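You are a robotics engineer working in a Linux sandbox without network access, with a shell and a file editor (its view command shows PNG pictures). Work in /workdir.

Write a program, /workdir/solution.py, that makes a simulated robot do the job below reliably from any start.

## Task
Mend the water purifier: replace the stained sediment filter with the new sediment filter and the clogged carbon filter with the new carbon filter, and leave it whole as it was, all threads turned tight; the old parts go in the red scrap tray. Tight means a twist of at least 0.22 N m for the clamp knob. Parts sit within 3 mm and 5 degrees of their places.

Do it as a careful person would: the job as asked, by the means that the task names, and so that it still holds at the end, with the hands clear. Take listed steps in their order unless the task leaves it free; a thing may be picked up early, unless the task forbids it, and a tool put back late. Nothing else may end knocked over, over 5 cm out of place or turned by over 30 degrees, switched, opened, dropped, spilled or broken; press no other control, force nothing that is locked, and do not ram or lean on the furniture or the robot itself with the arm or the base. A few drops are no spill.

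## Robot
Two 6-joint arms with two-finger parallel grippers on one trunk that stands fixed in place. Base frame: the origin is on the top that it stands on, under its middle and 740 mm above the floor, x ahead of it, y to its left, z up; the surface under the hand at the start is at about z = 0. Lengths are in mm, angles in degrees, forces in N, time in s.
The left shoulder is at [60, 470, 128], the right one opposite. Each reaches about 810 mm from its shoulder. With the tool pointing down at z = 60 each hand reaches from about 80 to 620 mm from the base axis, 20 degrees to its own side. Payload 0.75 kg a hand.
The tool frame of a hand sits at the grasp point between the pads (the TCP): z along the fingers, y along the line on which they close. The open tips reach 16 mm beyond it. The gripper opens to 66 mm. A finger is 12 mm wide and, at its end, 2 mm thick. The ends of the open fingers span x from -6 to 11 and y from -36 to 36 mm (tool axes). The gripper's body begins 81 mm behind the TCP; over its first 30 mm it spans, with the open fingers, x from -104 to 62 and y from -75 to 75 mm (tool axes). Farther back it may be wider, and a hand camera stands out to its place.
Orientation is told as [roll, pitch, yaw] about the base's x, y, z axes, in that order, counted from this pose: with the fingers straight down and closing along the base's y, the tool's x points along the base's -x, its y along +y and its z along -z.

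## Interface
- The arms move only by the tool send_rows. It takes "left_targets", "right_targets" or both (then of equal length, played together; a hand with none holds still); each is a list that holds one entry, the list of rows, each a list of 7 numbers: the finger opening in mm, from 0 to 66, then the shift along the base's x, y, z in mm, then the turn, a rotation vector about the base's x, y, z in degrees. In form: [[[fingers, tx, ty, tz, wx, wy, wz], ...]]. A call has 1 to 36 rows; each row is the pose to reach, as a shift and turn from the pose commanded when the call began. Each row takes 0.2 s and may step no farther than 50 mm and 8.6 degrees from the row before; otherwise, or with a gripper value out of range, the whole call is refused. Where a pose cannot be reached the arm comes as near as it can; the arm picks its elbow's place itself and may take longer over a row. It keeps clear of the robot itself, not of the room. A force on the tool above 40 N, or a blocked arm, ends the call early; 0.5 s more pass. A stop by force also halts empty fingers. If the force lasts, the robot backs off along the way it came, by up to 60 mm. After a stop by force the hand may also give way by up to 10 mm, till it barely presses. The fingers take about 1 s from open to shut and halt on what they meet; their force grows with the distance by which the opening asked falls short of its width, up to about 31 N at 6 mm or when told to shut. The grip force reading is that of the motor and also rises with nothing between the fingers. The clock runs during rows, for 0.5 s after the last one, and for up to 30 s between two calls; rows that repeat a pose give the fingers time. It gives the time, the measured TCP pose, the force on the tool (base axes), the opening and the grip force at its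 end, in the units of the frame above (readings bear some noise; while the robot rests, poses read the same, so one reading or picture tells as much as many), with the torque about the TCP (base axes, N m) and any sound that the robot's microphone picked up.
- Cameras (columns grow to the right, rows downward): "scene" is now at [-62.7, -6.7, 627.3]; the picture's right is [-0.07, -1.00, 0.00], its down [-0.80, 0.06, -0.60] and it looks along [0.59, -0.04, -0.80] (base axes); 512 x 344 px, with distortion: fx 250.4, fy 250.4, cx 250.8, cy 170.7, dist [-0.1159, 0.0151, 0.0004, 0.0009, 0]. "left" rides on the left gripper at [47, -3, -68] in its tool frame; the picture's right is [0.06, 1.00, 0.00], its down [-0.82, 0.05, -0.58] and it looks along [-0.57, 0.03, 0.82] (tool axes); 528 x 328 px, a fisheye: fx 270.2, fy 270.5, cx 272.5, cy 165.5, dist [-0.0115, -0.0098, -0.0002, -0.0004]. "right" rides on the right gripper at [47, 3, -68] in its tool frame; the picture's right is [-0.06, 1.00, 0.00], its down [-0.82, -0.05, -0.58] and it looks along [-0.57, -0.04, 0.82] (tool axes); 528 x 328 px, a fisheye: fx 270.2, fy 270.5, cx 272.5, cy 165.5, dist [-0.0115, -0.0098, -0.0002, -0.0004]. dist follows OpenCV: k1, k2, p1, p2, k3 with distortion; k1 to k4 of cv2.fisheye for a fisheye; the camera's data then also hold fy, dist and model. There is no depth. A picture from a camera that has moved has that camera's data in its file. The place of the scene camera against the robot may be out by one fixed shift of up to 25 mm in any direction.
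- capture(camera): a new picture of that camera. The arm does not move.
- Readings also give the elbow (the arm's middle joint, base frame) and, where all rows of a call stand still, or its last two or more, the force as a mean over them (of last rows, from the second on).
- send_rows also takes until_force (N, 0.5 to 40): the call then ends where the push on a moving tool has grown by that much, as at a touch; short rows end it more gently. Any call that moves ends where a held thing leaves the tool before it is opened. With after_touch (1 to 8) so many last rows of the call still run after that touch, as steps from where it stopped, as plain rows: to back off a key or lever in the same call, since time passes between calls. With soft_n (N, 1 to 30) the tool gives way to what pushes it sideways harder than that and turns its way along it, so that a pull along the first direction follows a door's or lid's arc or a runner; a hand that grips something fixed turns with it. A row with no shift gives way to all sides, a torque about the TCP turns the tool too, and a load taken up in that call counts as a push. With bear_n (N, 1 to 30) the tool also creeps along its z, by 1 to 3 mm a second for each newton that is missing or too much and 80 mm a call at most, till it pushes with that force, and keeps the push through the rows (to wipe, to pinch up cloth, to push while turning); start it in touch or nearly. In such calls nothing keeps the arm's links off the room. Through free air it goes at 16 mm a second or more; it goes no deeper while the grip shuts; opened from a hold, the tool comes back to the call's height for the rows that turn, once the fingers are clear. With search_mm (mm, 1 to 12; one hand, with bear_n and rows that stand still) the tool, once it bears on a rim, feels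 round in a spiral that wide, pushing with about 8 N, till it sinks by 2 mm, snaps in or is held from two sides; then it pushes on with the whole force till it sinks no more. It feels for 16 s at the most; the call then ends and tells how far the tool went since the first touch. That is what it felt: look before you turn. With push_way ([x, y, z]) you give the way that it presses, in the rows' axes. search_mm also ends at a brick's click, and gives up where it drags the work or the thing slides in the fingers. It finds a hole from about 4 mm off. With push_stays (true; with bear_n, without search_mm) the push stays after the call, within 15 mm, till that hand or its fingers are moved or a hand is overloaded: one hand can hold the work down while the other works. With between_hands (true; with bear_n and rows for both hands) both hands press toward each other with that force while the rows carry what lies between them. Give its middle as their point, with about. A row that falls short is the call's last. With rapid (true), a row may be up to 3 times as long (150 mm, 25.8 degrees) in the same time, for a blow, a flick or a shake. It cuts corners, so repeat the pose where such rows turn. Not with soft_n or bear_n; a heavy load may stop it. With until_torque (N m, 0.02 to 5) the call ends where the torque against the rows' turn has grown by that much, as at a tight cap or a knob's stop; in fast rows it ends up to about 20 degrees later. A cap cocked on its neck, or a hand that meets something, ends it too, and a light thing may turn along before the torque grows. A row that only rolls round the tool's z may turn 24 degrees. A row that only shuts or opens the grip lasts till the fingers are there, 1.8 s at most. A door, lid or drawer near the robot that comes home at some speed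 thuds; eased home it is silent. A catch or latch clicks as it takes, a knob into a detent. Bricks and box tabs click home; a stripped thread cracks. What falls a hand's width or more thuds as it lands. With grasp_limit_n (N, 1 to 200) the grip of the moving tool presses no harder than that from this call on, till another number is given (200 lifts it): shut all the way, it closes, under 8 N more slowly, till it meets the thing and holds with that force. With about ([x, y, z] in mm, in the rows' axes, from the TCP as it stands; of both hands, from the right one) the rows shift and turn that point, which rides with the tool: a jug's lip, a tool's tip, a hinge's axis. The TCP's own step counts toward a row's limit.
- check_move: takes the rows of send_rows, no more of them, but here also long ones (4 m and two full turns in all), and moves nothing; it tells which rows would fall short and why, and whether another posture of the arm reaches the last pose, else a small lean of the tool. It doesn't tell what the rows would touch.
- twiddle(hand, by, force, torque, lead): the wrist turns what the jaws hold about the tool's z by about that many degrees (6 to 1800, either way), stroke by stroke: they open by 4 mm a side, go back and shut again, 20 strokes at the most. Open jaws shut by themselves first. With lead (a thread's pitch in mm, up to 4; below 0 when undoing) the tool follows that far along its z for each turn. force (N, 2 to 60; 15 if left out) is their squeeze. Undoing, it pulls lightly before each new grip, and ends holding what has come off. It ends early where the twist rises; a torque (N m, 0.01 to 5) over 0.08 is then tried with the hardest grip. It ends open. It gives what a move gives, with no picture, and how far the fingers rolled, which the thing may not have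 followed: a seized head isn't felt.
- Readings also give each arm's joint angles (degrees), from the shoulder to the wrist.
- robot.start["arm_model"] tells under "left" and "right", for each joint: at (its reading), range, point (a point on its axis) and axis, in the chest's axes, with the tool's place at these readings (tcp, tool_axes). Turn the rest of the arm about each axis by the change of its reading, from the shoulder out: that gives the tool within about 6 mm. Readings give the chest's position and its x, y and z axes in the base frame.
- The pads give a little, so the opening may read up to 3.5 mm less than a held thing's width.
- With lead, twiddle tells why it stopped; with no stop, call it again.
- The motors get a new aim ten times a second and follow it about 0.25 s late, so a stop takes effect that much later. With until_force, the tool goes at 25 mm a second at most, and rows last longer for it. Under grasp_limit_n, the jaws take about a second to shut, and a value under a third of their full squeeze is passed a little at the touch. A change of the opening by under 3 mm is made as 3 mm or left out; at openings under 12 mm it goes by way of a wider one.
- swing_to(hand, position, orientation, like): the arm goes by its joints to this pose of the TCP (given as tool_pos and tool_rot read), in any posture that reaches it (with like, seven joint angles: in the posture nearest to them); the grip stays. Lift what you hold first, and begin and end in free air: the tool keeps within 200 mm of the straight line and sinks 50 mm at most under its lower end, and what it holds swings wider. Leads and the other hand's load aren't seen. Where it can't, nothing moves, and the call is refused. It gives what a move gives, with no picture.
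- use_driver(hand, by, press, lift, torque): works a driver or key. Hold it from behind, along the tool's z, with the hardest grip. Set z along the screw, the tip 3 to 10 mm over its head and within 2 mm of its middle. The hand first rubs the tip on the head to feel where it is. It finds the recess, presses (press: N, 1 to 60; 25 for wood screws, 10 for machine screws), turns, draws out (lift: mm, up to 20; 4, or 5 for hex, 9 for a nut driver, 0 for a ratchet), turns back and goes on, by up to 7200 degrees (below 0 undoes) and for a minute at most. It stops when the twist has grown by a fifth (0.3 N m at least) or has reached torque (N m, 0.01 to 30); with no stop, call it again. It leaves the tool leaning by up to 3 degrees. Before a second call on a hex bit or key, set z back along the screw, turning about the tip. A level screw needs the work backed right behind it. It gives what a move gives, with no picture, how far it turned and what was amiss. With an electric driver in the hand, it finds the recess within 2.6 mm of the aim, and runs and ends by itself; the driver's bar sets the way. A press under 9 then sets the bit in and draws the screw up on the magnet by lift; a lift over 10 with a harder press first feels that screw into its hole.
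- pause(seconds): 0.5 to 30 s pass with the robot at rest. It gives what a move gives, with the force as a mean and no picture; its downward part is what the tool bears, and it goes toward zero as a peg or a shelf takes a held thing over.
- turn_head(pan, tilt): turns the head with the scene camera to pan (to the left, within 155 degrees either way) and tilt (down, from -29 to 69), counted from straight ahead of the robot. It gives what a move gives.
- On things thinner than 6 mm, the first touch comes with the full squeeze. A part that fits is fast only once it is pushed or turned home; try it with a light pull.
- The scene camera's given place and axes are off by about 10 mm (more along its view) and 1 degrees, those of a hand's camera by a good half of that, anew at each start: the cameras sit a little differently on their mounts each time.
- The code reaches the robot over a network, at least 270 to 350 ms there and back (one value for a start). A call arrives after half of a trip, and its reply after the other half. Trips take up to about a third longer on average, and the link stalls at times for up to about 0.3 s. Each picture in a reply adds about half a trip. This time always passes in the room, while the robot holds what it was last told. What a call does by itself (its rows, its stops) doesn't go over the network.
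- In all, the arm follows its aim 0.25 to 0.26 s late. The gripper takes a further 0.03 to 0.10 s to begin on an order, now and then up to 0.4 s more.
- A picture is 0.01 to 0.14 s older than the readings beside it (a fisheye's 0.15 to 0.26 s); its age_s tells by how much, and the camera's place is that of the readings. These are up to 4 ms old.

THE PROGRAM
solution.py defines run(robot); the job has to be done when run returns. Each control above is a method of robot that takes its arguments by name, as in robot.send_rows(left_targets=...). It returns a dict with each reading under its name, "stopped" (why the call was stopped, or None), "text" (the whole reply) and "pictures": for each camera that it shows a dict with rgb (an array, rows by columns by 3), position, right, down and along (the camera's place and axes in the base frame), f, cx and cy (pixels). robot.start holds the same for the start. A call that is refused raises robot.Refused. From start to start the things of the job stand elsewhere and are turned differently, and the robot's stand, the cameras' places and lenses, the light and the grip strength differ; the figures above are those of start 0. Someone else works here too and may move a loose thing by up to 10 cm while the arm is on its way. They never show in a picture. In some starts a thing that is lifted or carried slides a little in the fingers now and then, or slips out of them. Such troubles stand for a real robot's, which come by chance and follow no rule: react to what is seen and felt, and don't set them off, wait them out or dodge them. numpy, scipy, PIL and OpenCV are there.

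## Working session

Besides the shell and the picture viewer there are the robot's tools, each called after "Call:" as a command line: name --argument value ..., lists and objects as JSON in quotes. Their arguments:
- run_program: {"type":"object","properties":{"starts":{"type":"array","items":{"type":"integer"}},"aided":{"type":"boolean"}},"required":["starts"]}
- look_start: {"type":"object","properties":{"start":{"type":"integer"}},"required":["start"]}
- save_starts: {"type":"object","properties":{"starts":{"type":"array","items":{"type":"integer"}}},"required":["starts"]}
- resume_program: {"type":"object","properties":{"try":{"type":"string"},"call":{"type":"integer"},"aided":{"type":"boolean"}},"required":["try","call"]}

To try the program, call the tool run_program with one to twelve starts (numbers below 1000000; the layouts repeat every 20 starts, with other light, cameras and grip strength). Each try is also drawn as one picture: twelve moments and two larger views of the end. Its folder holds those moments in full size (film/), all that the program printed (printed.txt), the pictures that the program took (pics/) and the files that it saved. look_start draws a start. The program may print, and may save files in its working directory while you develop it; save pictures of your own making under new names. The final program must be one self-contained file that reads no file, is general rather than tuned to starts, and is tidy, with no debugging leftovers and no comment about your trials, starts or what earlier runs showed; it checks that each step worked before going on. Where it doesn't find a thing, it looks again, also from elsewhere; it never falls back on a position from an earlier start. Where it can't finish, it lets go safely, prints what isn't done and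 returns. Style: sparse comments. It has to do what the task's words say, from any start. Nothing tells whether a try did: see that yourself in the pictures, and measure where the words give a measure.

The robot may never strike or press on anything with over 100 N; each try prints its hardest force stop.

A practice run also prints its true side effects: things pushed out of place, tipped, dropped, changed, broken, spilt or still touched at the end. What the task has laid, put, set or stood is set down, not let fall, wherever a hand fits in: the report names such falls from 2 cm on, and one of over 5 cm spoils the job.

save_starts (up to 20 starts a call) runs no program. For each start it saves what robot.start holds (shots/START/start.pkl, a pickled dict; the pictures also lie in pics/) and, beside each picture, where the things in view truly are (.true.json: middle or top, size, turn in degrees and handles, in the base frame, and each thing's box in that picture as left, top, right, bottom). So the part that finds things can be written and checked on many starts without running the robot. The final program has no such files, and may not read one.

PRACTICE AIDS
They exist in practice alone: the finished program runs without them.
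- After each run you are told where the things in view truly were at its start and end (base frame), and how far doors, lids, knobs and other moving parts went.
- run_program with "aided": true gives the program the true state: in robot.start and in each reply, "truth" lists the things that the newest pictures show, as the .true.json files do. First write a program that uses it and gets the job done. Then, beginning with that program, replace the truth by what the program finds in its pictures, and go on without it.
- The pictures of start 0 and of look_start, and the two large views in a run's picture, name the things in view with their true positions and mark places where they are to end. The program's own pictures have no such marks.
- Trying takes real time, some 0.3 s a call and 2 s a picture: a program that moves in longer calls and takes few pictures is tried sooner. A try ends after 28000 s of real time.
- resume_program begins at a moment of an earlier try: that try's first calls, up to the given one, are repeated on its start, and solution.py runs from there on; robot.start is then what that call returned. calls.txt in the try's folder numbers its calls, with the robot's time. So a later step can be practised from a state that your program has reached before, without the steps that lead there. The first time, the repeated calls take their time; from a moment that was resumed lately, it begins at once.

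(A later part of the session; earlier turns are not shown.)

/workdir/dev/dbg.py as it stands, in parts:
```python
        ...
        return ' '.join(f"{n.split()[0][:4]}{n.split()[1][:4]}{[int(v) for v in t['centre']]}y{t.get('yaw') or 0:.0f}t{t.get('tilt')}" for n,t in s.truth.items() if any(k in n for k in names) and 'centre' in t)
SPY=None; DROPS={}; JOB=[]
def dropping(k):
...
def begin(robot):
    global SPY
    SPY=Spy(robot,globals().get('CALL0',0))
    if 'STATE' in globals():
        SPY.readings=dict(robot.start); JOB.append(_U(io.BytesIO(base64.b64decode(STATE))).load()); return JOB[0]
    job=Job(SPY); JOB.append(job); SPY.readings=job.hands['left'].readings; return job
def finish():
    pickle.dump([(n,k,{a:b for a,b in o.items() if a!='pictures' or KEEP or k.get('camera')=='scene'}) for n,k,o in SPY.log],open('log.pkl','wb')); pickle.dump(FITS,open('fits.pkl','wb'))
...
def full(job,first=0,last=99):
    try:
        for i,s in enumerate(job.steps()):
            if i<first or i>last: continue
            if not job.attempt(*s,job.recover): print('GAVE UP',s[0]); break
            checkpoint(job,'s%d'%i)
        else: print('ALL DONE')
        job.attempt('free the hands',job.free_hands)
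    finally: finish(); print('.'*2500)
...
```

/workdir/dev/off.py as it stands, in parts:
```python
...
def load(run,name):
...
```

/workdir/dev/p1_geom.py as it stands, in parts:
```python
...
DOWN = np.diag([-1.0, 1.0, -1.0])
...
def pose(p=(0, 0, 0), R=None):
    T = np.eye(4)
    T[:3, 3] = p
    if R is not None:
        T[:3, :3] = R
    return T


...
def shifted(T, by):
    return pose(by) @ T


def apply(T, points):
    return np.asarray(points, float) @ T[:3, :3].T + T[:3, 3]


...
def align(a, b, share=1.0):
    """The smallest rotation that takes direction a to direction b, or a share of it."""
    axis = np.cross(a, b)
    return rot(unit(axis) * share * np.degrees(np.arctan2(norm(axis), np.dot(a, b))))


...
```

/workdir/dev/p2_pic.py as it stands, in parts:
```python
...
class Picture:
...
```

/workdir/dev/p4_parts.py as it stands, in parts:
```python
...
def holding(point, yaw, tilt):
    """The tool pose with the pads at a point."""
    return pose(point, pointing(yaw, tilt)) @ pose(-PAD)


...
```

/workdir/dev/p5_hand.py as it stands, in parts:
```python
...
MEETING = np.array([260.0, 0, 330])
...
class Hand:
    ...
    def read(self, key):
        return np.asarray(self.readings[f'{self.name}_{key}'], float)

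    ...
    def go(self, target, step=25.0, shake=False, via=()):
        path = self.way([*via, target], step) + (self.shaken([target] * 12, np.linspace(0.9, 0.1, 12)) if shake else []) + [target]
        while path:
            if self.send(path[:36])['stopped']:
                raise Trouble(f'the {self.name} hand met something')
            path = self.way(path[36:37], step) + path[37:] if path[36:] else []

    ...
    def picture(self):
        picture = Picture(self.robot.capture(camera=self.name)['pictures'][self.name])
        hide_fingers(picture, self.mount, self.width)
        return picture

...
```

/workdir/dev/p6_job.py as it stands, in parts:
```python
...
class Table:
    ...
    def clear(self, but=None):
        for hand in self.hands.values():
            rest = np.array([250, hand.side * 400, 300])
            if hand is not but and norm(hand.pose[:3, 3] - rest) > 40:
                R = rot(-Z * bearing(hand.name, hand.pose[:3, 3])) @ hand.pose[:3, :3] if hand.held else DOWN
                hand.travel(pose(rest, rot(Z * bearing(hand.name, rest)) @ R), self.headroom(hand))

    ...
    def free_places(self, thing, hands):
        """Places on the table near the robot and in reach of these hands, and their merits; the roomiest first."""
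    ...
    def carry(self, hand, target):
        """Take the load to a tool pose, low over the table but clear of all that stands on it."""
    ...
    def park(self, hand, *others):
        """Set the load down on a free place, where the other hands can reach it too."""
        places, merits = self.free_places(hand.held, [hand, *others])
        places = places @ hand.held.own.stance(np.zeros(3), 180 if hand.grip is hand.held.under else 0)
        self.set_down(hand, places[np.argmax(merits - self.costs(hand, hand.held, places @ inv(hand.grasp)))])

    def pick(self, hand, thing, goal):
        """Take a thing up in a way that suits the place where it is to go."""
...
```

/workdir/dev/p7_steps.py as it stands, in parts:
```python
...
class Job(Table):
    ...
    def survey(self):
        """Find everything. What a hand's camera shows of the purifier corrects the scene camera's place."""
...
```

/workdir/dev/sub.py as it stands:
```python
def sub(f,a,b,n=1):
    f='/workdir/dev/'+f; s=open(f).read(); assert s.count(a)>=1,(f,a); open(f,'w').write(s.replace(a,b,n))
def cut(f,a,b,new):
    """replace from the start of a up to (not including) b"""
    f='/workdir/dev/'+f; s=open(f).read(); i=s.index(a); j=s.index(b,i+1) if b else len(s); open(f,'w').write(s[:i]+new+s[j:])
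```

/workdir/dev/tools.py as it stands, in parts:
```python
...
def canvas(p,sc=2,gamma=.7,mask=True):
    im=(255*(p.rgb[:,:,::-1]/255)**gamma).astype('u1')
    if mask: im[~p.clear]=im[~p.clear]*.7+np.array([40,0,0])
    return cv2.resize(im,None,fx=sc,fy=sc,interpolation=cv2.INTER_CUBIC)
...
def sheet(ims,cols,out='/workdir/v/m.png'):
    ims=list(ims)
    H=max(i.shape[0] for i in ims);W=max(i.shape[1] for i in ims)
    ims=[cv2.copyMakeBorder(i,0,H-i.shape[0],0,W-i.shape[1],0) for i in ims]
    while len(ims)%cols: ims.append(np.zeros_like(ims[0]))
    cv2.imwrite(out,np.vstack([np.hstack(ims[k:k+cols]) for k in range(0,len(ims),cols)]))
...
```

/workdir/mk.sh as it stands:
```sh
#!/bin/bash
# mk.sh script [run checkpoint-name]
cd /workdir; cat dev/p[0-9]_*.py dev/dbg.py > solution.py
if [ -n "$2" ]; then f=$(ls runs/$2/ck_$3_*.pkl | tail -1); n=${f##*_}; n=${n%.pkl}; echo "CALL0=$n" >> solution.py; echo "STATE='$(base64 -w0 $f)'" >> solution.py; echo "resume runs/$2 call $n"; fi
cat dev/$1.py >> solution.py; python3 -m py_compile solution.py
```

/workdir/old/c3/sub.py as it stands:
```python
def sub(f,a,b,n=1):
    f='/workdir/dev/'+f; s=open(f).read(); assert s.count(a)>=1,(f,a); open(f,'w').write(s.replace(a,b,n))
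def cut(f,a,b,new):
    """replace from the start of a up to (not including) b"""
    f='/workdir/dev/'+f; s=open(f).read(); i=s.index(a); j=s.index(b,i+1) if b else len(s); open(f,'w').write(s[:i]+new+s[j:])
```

Call:
resume_program --try "runs/040_start11" --call 26 --aided true

```text
start 11: the program ran to its end; ended at 215 s after 42 calls; force stops 0; side effects: none; picture: runs/042_start11/film.png
truly, at the start (base frame, mm): water purifier middle [283.0, -79.0, 83.0], turned -83.0 degrees; new sediment filter middle [334.0, 329.0, 54.0], turned 177.0 degrees; new carbon filter middle [390.0, 261.0, 54.0], turned -84.0 degrees; membrane filter middle [322.0, -85.0, 76.0], turned -83.0 degrees; mineral filter middle [313.0, -9.0, 76.0], turned -83.0 degrees; purifier cover middle [280.0, -51.0, 164.0], turned -83.0 degrees; stained sediment filter middle [238.0, -18.0, 76.0], turned -83.0 degrees; clogged carbon filter middle [247.0, -94.0, 76.0], turned -83.0 degrees; scrap top [388.0, -345.0, 4.0], turned -118.0 degrees; red scrap tray middle [388.0, -345.0, 15.0], turned -118.0 degrees; blue shorts middle [511.0, 528.0, 34.0], its own corners (two of the hem, then the upper outer ends) [[521.0, 574.0, 1.0], [392.0, 565.0, 1.0], [393.0, 460.0, 6.0], [541.0, 435.0, 2.0]], the middle of its top edge [435.0, 508.0, 1.0], 18% lying open; purple spares tray middle [386.0, 296.0, 7.0], turned -84.0 degrees; purifier leaflet middle [607.0, -37.0, 133.0], turned -90.0 degrees
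truly, at the end (base frame, mm): water purifier middle [283.0, -79.0, 83.0], turned -83.0 degrees; new sediment filter middle [334.0, 329.0, 54.0], turned 177.0 degrees; new carbon filter middle [390.0, 261.0, 54.0], turned -84.0 degrees; mineral filter middle [313.0, -9.0, 76.0], turned -83.0 degrees; filter head middle [280.0, -51.0, 135.0], turned -83.0 degrees; purifier cover middle [218.0, -282.0, 39.0], turned 58.0 degrees; clamp knob middle [280.0, -51.0, 162.0], turned -83.0 degrees; stained sediment filter middle [238.0, -18.0, 76.0], turned -83.0 degrees; clogged carbon filter middle [247.0, -94.0, 76.0], turned -83.0 degrees; scrap top [388.0, -345.0, 4.0], turned -118.0 degrees; red scrap tray middle [388.0, -345.0, 15.0], turned -118.0 degrees; purple spares tray middle [386.0, 296.0, 7.0], turned -84.0 degrees; blue shorts middle [511.0, 528.0, 34.0], its own corners (two of the hem, then the upper outer ends) [[521.0, 574.0, 1.0], [392.0, 565.0, 1.0], [393.0, 460.0, 6.0], [541.0, 435.0, 2.0]], the middle of its top edge [435.0, 508.0, 1.0], 18% lying open
..............................................................................................................................................................................................................................................................................................................................................................................................................................................................................................................................................................................................................................................................................................................................................................................................................................................................................................................................................................................................................................................................................................................................................................................................................................................................................................................................................................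.....................................................................................................................................................................................................................................................................................................................................................................................................................................................................................................................................................................................................................................................................................................................................................................................................................................................................................................................................................................................................................................................................................................................................................................................................................................
```

```bash
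cd /workdir && cat > dev/g3.py <<'E'
KEEP=True
def run(robot):
    job=begin(robot)
    try:
        job.survey(); a,b=job.hands['left'],job.hands['right']
        for th in job.new.values():
            job.pick(a,th,job.free_places(th,[a])[0][0])
            level=pose(R=align(-Z,-Y)@DOWN); job.carry(a,shifted(level,MEETING-apply(level@a.grasp,th.own.middle)))
            W=a.pose@a.grasp; b.go(holding(W[:3,3],90,66)@pose(-Z*25)); b.picture(); print('PIC',SPY.n)
            b.go(holding(W[:3,3]+[0,20,30],90,30)@pose(-Z*35)); b.picture(); a.picture()
            job.clear(a); job.park(a)
    finally: finish(); print('.'*2500)
E
./mk.sh g3
```

```text
(no output)
```

Call:
run_program --starts '[3]' --aided true

```text
start 3: the program ran to its end; ended at 177 s after 72 calls; force stops 0; side effects: none; picture: runs/043_start3/film.png
truly, at the start (base frame, mm): water purifier middle [336.0, 4.0, 83.0], turned -137.0 degrees; new sediment filter middle [381.0, 331.0, 54.0], turned -111.0 degrees; new carbon filter middle [374.0, 255.0, 54.0], turned -89.0 degrees; membrane filter middle [354.0, -31.0, 76.0], turned -137.0 degrees; purifier cover middle [356.0, 23.0, 164.0], turned -137.0 degrees; stained sediment filter middle [358.0, 76.0, 76.0], turned -137.0 degrees; clogged carbon filter middle [302.0, 24.0, 76.0], turned -137.0 degrees; scrap top [364.0, -238.0, 4.0], turned -112.0 degrees; purple spares tray middle [373.0, 291.0, 7.0], turned -89.0 degrees; red scrap tray middle [364.0, -238.0, 15.0], turned -112.0 degrees; purifier leaflet middle [600.0, 92.0, 133.0], turned -94.0 degrees
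truly, at the end (base frame, mm): water purifier middle [336.0, 4.0, 83.0], turned -137.0 degrees; new sediment filter middle [146.0, -87.0, 50.0], turned -126.0 degrees; new carbon filter middle [198.0, 241.0, 50.0], turned -120.0 degrees; membrane filter middle [354.0, -31.0, 76.0], turned -137.0 degrees; mineral filter middle [410.0, 21.0, 76.0], turned -137.0 degrees; filter head middle [356.0, 23.0, 135.0], turned -137.0 degrees; purifier cover middle [356.0, 23.0, 164.0], turned -137.0 degrees; stained sediment filter middle [358.0, 76.0, 76.0], turned -137.0 degrees; clogged carbon filter middle [302.0, 24.0, 76.0], turned -137.0 degrees; scrap top [364.0, -238.0, 4.0], turned -112.0 degrees; purple spares tray middle [373.0, 291.0, 7.0], turned -89.0 degrees; red scrap tray middle [364.0, -238.0, 15.0], turned -112.0 degrees; purifier leaflet middle [600.0, 92.0, 133.0], turned -94.0 degrees; blue shorts middle [511.0, 528.0, 34.0], its own corners (two of the hem, then the upper outer ends) [[521.0, 574.0, 1.0], [392.0, 565.0, 1.0], [393.0, 460.0, 6.0], [541.0, 435.0, 2.0]], the middle of its top edge [435.0, 508.0, 1.0], 18% lying open
..................................................................................................................................................................................................................................................................................................................................................................................................................................................................................................................................................................................................................................................................................................................................................................................................................................................................................................................................................................................................................................................................................................................................................................................................................................................................................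.................................................................................................................................................................................................................................................................................................................................................................................................................................................................................................................................................................................................................................................................................................................................................................................................................................................................................................................................................................................................................................................................................................................................................................................................................................................................................................................
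```

```bash
cd /workdir && python3 - <<'E'
exec(open('dev/tools.py').read())
L=pickle.load(open('runs/043_start3/log.pkl','rb'))
import re
ims=[]
for n in map(int,re.findall(r'PIC (\d+)',open('runs/043_start3/printed.txt').read())):
    for i in (n-1,n+1,n+2):
        nm,k,o=L[i]; p=Picture(o['pictures'][k['camera']]); ims.append(canvas(p,2,.7,False)[0:440,290:790])
sheet(ims,3)
E
```

```text
(no output)
```

View /workdir/v/m.png

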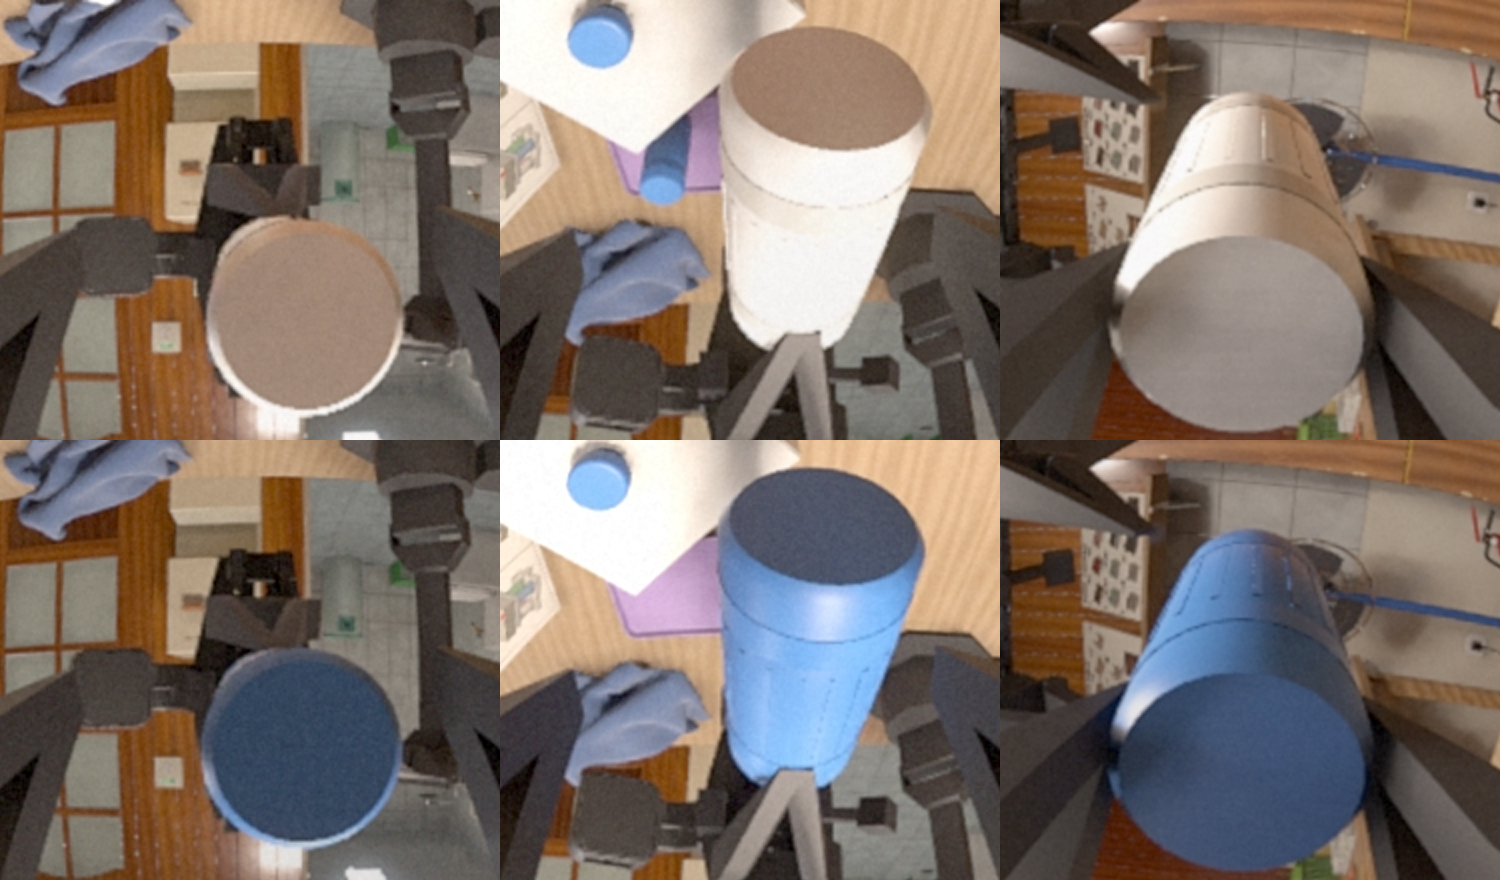

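```bash
cd /workdir && python3 - <<'E'
exec(open('dev/sub.py').read())
sub('dbg.py',"""            if i<first or i>last: continue
""","""            if i<first or i>last: continue
            DROPS.clear()
            if i in PLAN: DROPS[PLAN[i][0]]=[PLAN[i][1]]; print('PLAN',i,PLAN[i])
""")
sub('dbg.py',"SPY=None;","PLAN={}; SPY=None;")
E
cat > dev/g4.py <<'E'
def run(robot):
    job=begin(robot); rng=np.random.default_rng(int(robot.start['pictures']['scene']['rgb'].sum()))
    names={1:'cover',2:'clamp knob',3:'filter head',5:'stained sediment filter',6:'new sediment filter',7:'clogged carbon filter',8:'new carbon filter',9:'filter head',10:'clamp knob',12:'cover'}
    for i,n in names.items():
        if i in globals().get('ONLY',names): PLAN[i]=(n,round(rng.uniform(30,160)))
    full(job,globals().get('FIRST',0),globals().get('LAST_STEP',99))
E
cat > dev/sum.sh <<'E'
#!/bin/bash
for r in /workdir/runs/$1_*; do echo "--- $(basename $r)"; grep -aE "^(SLIP|Trying|GAVE|ALL DONE|   SEARCH|Traceback|[A-Za-z]*Error|== recovered|Not done|The purifier)|STOP.*limit|STOP.*block" $r/printed.txt | sed 's/ filter//g; s/\[ */[/g; s/  */ /g; s/ done at call//; s/slipped out of the fingers/slipped/' | grep -v "slipped\.$" | cut -c1-150; done
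E
chmod +x dev/sum.sh; (echo "ONLY=[2,3,5,6,7,8]; LAST_STEP=8"; cat dev/g4.py) > dev/g5.py; ./mk.sh g5
```

```text
(no output)
```

Call:
run_program --starts '[4,7,8,9]' --aided true

```text
start 4: the program ran to its end; ended at 419 s after 158 calls; force stops 0; side effects: none; picture: runs/044_start4/film.png
truly, at the start (base frame, mm): water purifier middle [289.0, 56.0, 83.0], turned -82.0 degrees; new sediment filter middle [285.0, 332.0, 54.0], turned -94.0 degrees; new carbon filter middle [281.0, 261.0, 54.0], turned -94.0 degrees; membrane filter middle [328.0, 52.0, 76.0], turned -82.0 degrees; mineral filter middle [318.0, 127.0, 76.0], turned -82.0 degrees; filter head middle [285.0, 84.0, 135.0], turned -82.0 degrees; purifier cover middle [285.0, 84.0, 164.0], turned -82.0 degrees; stained sediment filter middle [242.0, 116.0, 76.0], turned -82.0 degrees; clogged carbon filter middle [253.0, 41.0, 76.0], turned -82.0 degrees; scrap top [226.0, -266.0, 4.0], turned -82.0 degrees; purple spares tray middle [283.0, 296.0, 7.0], turned -94.0 degrees; red scrap tray middle [226.0, -266.0, 15.0], turned -82.0 degrees; blue shorts middle [411.0, 528.0, 34.0], its own corners (two of the hem, then the upper outer ends) [[421.0, 574.0, 1.0], [292.0, 565.0, 1.0], [293.0, 461.0, 6.0], [441.0, 435.0, 2.0]], the middle of its top edge [335.0, 508.0, 1.0], 18% lying open; purifier leaflet middle [504.0, -56.0, 133.0], turned -89.0 degrees
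truly, at the end (base frame, mm): water purifier middle [289.0, 56.0, 83.0], turned -82.0 degrees; new sediment filter middle [285.0, 332.0, 54.0], turned -94.0 degrees; new carbon filter middle [281.0, 261.0, 54.0], turned -94.0 degrees; membrane filter middle [329.0, 52.0, 76.0], turned -82.0 degrees; filter head middle [286.0, 83.0, 136.0], turned -81.0 degrees; purifier cover middle [19.0, -179.0, 39.0], turned -90.0 degrees; clamp knob middle [256.0, -26.0, 17.0], turned -90.0 degrees; stained sediment filter middle [242.0, 116.0, 76.0], turned -82.0 degrees; clogged carbon filter middle [253.0, 40.0, 76.0], turned -82.0 degrees; scrap top [226.0, -266.0, 4.0], turned -82.0 degrees; red scrap tray middle [226.0, -266.0, 15.0], turned -82.0 degrees; purple spares tray middle [283.0, 296.0, 7.0], turned -94.0 degrees; blue shorts middle [411.0, 528.0, 34.0], its own corners (two of the hem, then the upper outer ends) [[421.0, 574.0, 1.0], [292.0, 565.0, 1.0], [293.0, 461.0, 6.0], [441.0, 435.0, 2.0]], the middle of its top edge [335.0, 508.0, 1.0], 18% lying open
...................................................................................................................................................................................................................................................................................................................................................................................................................................................................................................................................................................................................................................................................................................................................................................................................................................................................................................................................................................................................................................................................................................................................................................................................................................................................................................................................................................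................................................................................................................................................................................................................................................................................................................................................................................................................................................................................................................................................................................................................................................................................................................................................................................................................................................................................................................................................................................................................................................................................................................................................................................................................................

start 7: the program ran to its end; ended at 730 s after 237 calls; force stops 4, the hardest at 43 N; side effects: none; picture: runs/044_start7/film.png
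truly, at the start (base frame, mm): water purifier middle [283.0, -64.0, 83.0], turned -55.0 degrees; new sediment filter middle [376.0, 289.0, 54.0], turned -86.0 degrees; new carbon filter middle [360.0, 218.0, 54.0], turned -52.0 degrees; mineral filter middle [276.0, 12.0, 76.0], turned -55.0 degrees; purifier cover middle [267.0, -41.0, 164.0], turned -55.0 degrees; stained sediment filter middle [214.0, -32.0, 76.0], turned -55.0 degrees; clogged carbon filter middle [258.0, -94.0, 76.0], turned -55.0 degrees; scrap top [375.0, -345.0, 4.0], turned -80.0 degrees; blue shorts middle [511.0, 478.0, 34.0], its own corners (two of the hem, then the upper outer ends) [[521.0, 524.0, 1.0], [392.0, 515.0, 1.0], [393.0, 410.0, 6.0], [541.0, 385.0, 2.0]], the middle of its top edge [435.0, 458.0, 1.0], 18% lying open; red scrap tray middle [375.0, -345.0, 15.0], turned -80.0 degrees; purple spares tray middle [379.0, 253.0, 7.0], turned -86.0 degrees; purifier leaflet middle [589.0, -97.0, 133.0], turned -87.0 degrees
truly, at the end (base frame, mm): water purifier middle [283.0, -64.0, 83.0], turned -55.0 degrees; new sediment filter middle [376.0, 289.0, 54.0], turned -86.0 degrees; new carbon filter middle [360.0, 218.0, 54.0], turned -52.0 degrees; membrane filter middle [320.0, -50.0, 76.0], turned -55.0 degrees; mineral filter middle [276.0, 12.0, 76.0], turned -55.0 degrees; filter head middle [129.0, -201.0, 17.0], turned -78.0 degrees; purifier cover middle [9.0, 232.0, 39.0], turned -93.0 degrees; clamp knob middle [201.0, -262.0, 11.0], turned -39.0 degrees; stained sediment filter middle [214.0, -32.0, 76.0], turned -55.0 degrees; clogged carbon filter middle [258.0, -94.0, 76.0], turned -55.0 degrees; scrap top [375.0, -345.0, 4.0], turned -80.0 degrees; red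 scrap tray middle [375.0, -345.0, 15.0], turned -80.0 degrees; purple spares tray middle [379.0, 253.0, 7.0], turned -86.0 degrees; blue shorts middle [511.0, 478.0, 34.0], its own corners (two of the hem, then the upper outer ends) [[521.0, 524.0, 1.0], [392.0, 515.0, 1.0], [393.0, 410.0, 6.0], [541.0, 385.0, 2.0]], the middle of its top edge [435.0, 458.0, 1.0], 18% lying open
.................................................................................................................................................................................................................................................................................................................................................................................................................................................................................................................................................................................................................................................................................................................................................................................................................................................................................................................................................................................................................................................................................................................................................................................................................................................................................................................................................................................................................................................................................................................................................................................................................................................................................................................................................................................................................................................................................................................................................................................................................................................................................................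..................................................................................................................................................................................................................................................................................................................................................................................................................................................................................................

start 8: the program ran to its end; ended at 1165 s after 332 calls; force stops 0; side effects: wp old sediment was dropped, not set down; picture: runs/044_start8/film.png
truly, at the start (base frame, mm): water purifier middle [231.0, -2.0, 83.0], turned -42.0 degrees; new sediment filter middle [338.0, 330.0, 54.0], turned -77.0 degrees; new carbon filter middle [369.0, 257.0, 54.0], turned -73.0 degrees; membrane filter middle [265.0, 19.0, 76.0], turned -42.0 degrees; mineral filter middle [208.0, 70.0, 76.0], turned -42.0 degrees; purifier cover middle [211.0, 17.0, 164.0], turned -42.0 degrees; stained sediment filter middle [157.0, 14.0, 76.0], turned -42.0 degrees; clogged carbon filter middle [213.0, -37.0, 76.0], turned -42.0 degrees; scrap top [462.0, -217.0, 4.0], turned -91.0 degrees; purple spares tray middle [359.0, 292.0, 7.0], turned -73.0 degrees; red scrap tray middle [462.0, -217.0, 15.0], turned -91.0 degrees; purifier leaflet middle [609.0, 93.0, 133.0], turned -85.0 degrees
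truly, at the end (base frame, mm): 
...........................................................................................................................................................................................................................................................................................................................................................................................................................................................................................................................................................................................................................................................................................................................................................................................................................................................................................................................................................................................................................................................................................................................................................................................................................................................................................................................................................................................................................................................................................................................................................................................................................................................................................................................................................................................................................................................................................................................................................................................................................................................................................................................................................................................................................................................................................................................................................................................................................................................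........................................................................................................................................

start 9: the program ran to its end; ended at 457 s after 168 calls; force stops 0; side effects: none; picture: runs/044_start9/film.png
truly, at the start (base frame, mm): water purifier middle [289.0, -34.0, 83.0], turned -120.0 degrees; new sediment filter middle [358.0, 323.0, 54.0], turned -88.0 degrees; new carbon filter middle [361.0, 251.0, 54.0], turned -88.0 degrees; purifier cover middle [303.0, -10.0, 164.0], turned -120.0 degrees; stained sediment filter middle [289.0, 42.0, 76.0], turned -120.0 degrees; clogged carbon filter middle [251.0, -24.0, 76.0], turned -120.0 degrees; scrap top [428.0, -292.0, 4.0], turned -61.0 degrees; purple spares tray middle [360.0, 287.0, 7.0], turned -88.0 degrees; red scrap tray middle [428.0, -292.0, 15.0], turned -61.0 degrees; purifier leaflet middle [611.0, 97.0, 133.0], turned -91.0 degrees
truly, at the end (base frame, mm): water purifier middle [289.0, -34.0, 83.0], turned -120.0 degrees; new sediment filter middle [358.0, 323.0, 54.0], turned -88.0 degrees; new carbon filter middle [361.0, 251.0, 54.0], turned -88.0 degrees; membrane filter middle [316.0, -62.0, 76.0], turned -120.0 degrees; mineral filter middle [355.0, 3.0, 76.0], turned -120.0 degrees; filter head middle [303.0, -10.0, 136.0], turned -120.0 degrees; purifier cover middle [34.0, -235.0, 39.0], turned -66.0 degrees; clamp knob middle [245.0, 74.0, 16.0], turned 169.0 degrees; stained sediment filter middle [289.0, 42.0, 76.0], turned -120.0 degrees; clogged carbon filter middle [251.0, -24.0, 76.0], turned -120.0 degrees; scrap top [428.0, -292.0, 4.0], turned -61.0 degrees; purple spares tray middle [360.0, 287.0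, 7.0], turned -88.0 degrees; red scrap tray middle [428.0, -292.0, 15.0], turned -61.0 degrees; blue shorts middle [511.0, 528.0, 34.0], its own corners (two of the hem, then the upper outer ends) [[521.0, 574.0, 1.0], [392.0, 565.0, 1.0], [393.0, 460.0, 6.0], [541.0, 435.0, 2.0]], the middle of its top edge [435.0, 508.0, 1.0], 18% lying open
.....................................................................................................................................................................................................................................................................................................................................................................................................................................................................................................................................................................................................................................................................................................................................................................................................................................................................................................................................................................................................................................................................................................................................................................................................................................................................................................................................................................................................................................................................................................................................................................................................................................................................................................................................................................................................................................................................................................................................................................................................................................................................................................................................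..............................................................................................................................................................................................................................................................................................................................................................................................................................................................
```

```bash
cd /workdir; dev/sum.sh 044
```

```text
--- 044_start4
SLIP 91 clamp knob at [187.2 -75.3 121.9] t=243 w 0.0
 SEARCH #100 7s clamp knob [453.6 -38.7 17.9] lean 98 clamknob[256, -26, 17]y-90t90
Trying to unscrew the clamp knob: the right hand has no way to take the clamp knob.
 SEARCH #111 8s clamp knob [463.4 -88.2 27.3] lean 91 clamknob[256, -26, 17]y-90t90
Trying to unscrew the clamp knob: the clamp knob is not where it was seen.
 SEARCH #134 15s clamp knob [275.6 85.5 165.6] lean 7 clamknob[256, -26, 17]y-90t90
Trying to unscrew the clamp knob: the fingers did not close on the clamp knob.
 SEARCH #151 9s clamp knob [517.8 -10.4 15. ] lean 99 clamknob[256, -26, 17]y-90t90
Trying to unscrew the clamp knob: the left hand has no way to take the clamp knob.
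GAVE UP unscrew the clamp knob
--- 044_start7
SLIP 92 clamp knob at [248.6 -113.7 150. ] t=248 w 0.0
 SEARCH #99 10s clamp knob [256.2 -77.8 154.5] lean 92 clamknob[249, -81, 151]y139t90
== recovered 129, t=347
SLIP 144 head at [211.1 -127.8 158.1] t=398 w 0.0
 SEARCH #159 64s head [128.8 -225. 3.7] lean 174 filthead[120, -216, 17]y-78t178
 STOP 172 stopped in row 3 (right hand): the force on the tool passed its limit at 43 N (the readings are from after the
Trying to take the head off: the right hand met something.
 SEARCH #188 56s head [128.4 -223.9 6.4] lean 177 filthead[121, -214, 17]y-78t178
 STOP 196 stopped in row 4 (right hand): the force on the tool passed its limit at 42 N (the readings are from after the
Trying to take the head off: the right hand met something.
 SEARCH #204 19s head [128.5 -217.5 8. ] lean 178 filthead[122, -208, 17]y-78t178
 STOP 213 stopped in row 4 (right hand): the force on the tool passed its limit at 41 N (the readings are from after the
Trying to take the head off: the right hand met something.
 SEARCH #221 22s head [130.9 -210.9 7.7] lean 178 filthead[124, -201, 17]y-79t178
 STOP 233 stopped in row 5 (right hand): the force on the tool passed its limit at 40 N (the readings are from after the
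Trying to take the head off: the right hand met something.
GAVE UP take the head off
--- 044_start8
SLIP 94 clamp knob at [204.7 61.5 163.5] t=254 w 0.0
 SEARCH #101 11s clamp knob [182.8 53.2 151.3] lean 6 clamknob[189, 56, 145]y142t180
== recovered 125, t=338
SLIP 140 head at [192.2 84.3 182.5] t=385 w 0.0
 SEARCH #185 410s head [192.2 84.3 16.5] lean 0 
Trying to take the head off: the head is not to be found.
 SEARCH #228 360s head [192.2 84.3 16.5] lean 0 
Trying to take the head off: the head is not to be found.
 SEARCH #245 137s head [206.3 18.4 134.6] lean 0 
== recovered 267, t=968
SLIP 285 stained sediment at [143.5 -61.6 64.6] t=1026 w 0.0
 SEARCH #293 15s stained sediment [68. -50.6 16.1] lean 87 
Trying to scrap the stained sediment: the right hand has no way to take the stained sediment.
 SEARCH #304 13s stained sediment [67. -51.2 17.4] lean 89 
Trying to scrap the stained sediment: the right hand has no way to take the stained sediment.
 SEARCH #315 10s stained sediment [56.5 -60.9 22.3] lean 90 
Trying to scrap the stained sediment: the right hand has no way to take the stained sediment.
 SEARCH #326 15s stained sediment [56.2 -60.6 22.7] lean 91 
Trying to scrap the stained sediment: the right hand has no way to take the stained sediment.
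GAVE UP scrap the stained sediment
--- 044_start9
SLIP 110 clamp knob at [223.5 145.9 127.9] t=306 w 0.0
 SEARCH #126 19s clamp knob [-20.4 -0.4 4.7] lean 173 clamknob[245, 74, 16]y169t45
Trying to unscrew the clamp knob: the right hand has no way to take the clamp knob.
 SEARCH #140 19s clamp knob [232. -76.7 162.9] lean 93 clamknob[245, 74, 16]y169t45
Trying to unscrew the clamp knob: the right hand has no way to take the clamp knob.
 SEARCH #153 18s clamp knob [-7.2 -19. 53.7] lean 98 clamknob[245, 74, 16]y169t45
Trying to unscrew the clamp knob: the right hand has no way to take the clamp knob.
 SEARCH #163 12s clamp knob [4.2 1.9 40.6] lean 92 clamknob[245, 74, 16]y169t45
Trying to unscrew the clamp knob: the right hand has no way to take the clamp knob.
GAVE UP unscrew the clamp knob
```

```bash
cd /workdir && ls dev && wc -l dev/p[0-9]_*.py && cat dev/final.sh mk.sh && ls runs | tail -20
```

```text
a1.py
a10.py
a11.py
a12.py
a13.py
a14.py
a15.py
a16.py
a17.py
a2.py
a3.py
a4.py
a5.py
a6.py
a7.py
a8.py
a9.py
b1.py
b2.py
b3.py
b4.py
b5.py
b6.py
b7.py
calls.py
cam.py
dbg.py
e1.py
e10.py
e11.py
e12.py
e13.py
e14.py
e15.py
e16.py
e17.py
e18.py
e19.py
e2.py
e20.py
e21.py
e22.py
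e23.py
e24.py
e25.py
e26.py
e27.py
e3.py
e4.py
e5.py
e6.py
e7.py
e8.py
e9.py
f1.py
final.sh
g1.py
g2.py
g3.py
g4.py
g5.py
lib0.py
off.py
ov.py
p0_head.py
p1_geom.py
p2_pic.py
p3_fit.py
p4_parts.py
p5_hand.py
p6_job.py
p7_steps.py
pr.sh
sub.py
sum.sh
tools.py
trace.py
zoom.py
   16 dev/p0_head.py
  117 dev/p1_geom.py
  114 dev/p2_pic.py
  308 dev/p3_fit.py
   98 dev/p4_parts.py
  242 dev/p5_hand.py
  396 dev/p6_job.py
  363 dev/p7_steps.py
 1654 total
#!/bin/bash
cd /workdir; cat dev/p[0-9]_*.py > solution.py; python3 -m py_compile solution.py; wc -l solution.py; python3 -m pyflakes solution.py 2>/dev/null
#!/bin/bash
# mk.sh script [run checkpoint-name]
cd /workdir; cat dev/p[0-9]_*.py dev/dbg.py > solution.py
if [ -n "$2" ]; then f=$(ls runs/$2/ck_$3_*.pkl | tail -1); n=${f##*_}; n=${n%.pkl}; echo "CALL0=$n" >> solution.py; echo "STATE='$(base64 -w0 $f)'" >> solution.py; echo "resume runs/$2 call $n"; fi
cat dev/$1.py >> solution.py; python3 -m py_compile solution.py
037_start8
037_start9
038_start11
039_start0
039_start1
039_start2
039_start4
039_start6
039_start7
039_start8
039_start9
040_start11
040_start6
041_start11
042_start11
043_start3
044_start4
044_start7
044_start8
044_start9
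```

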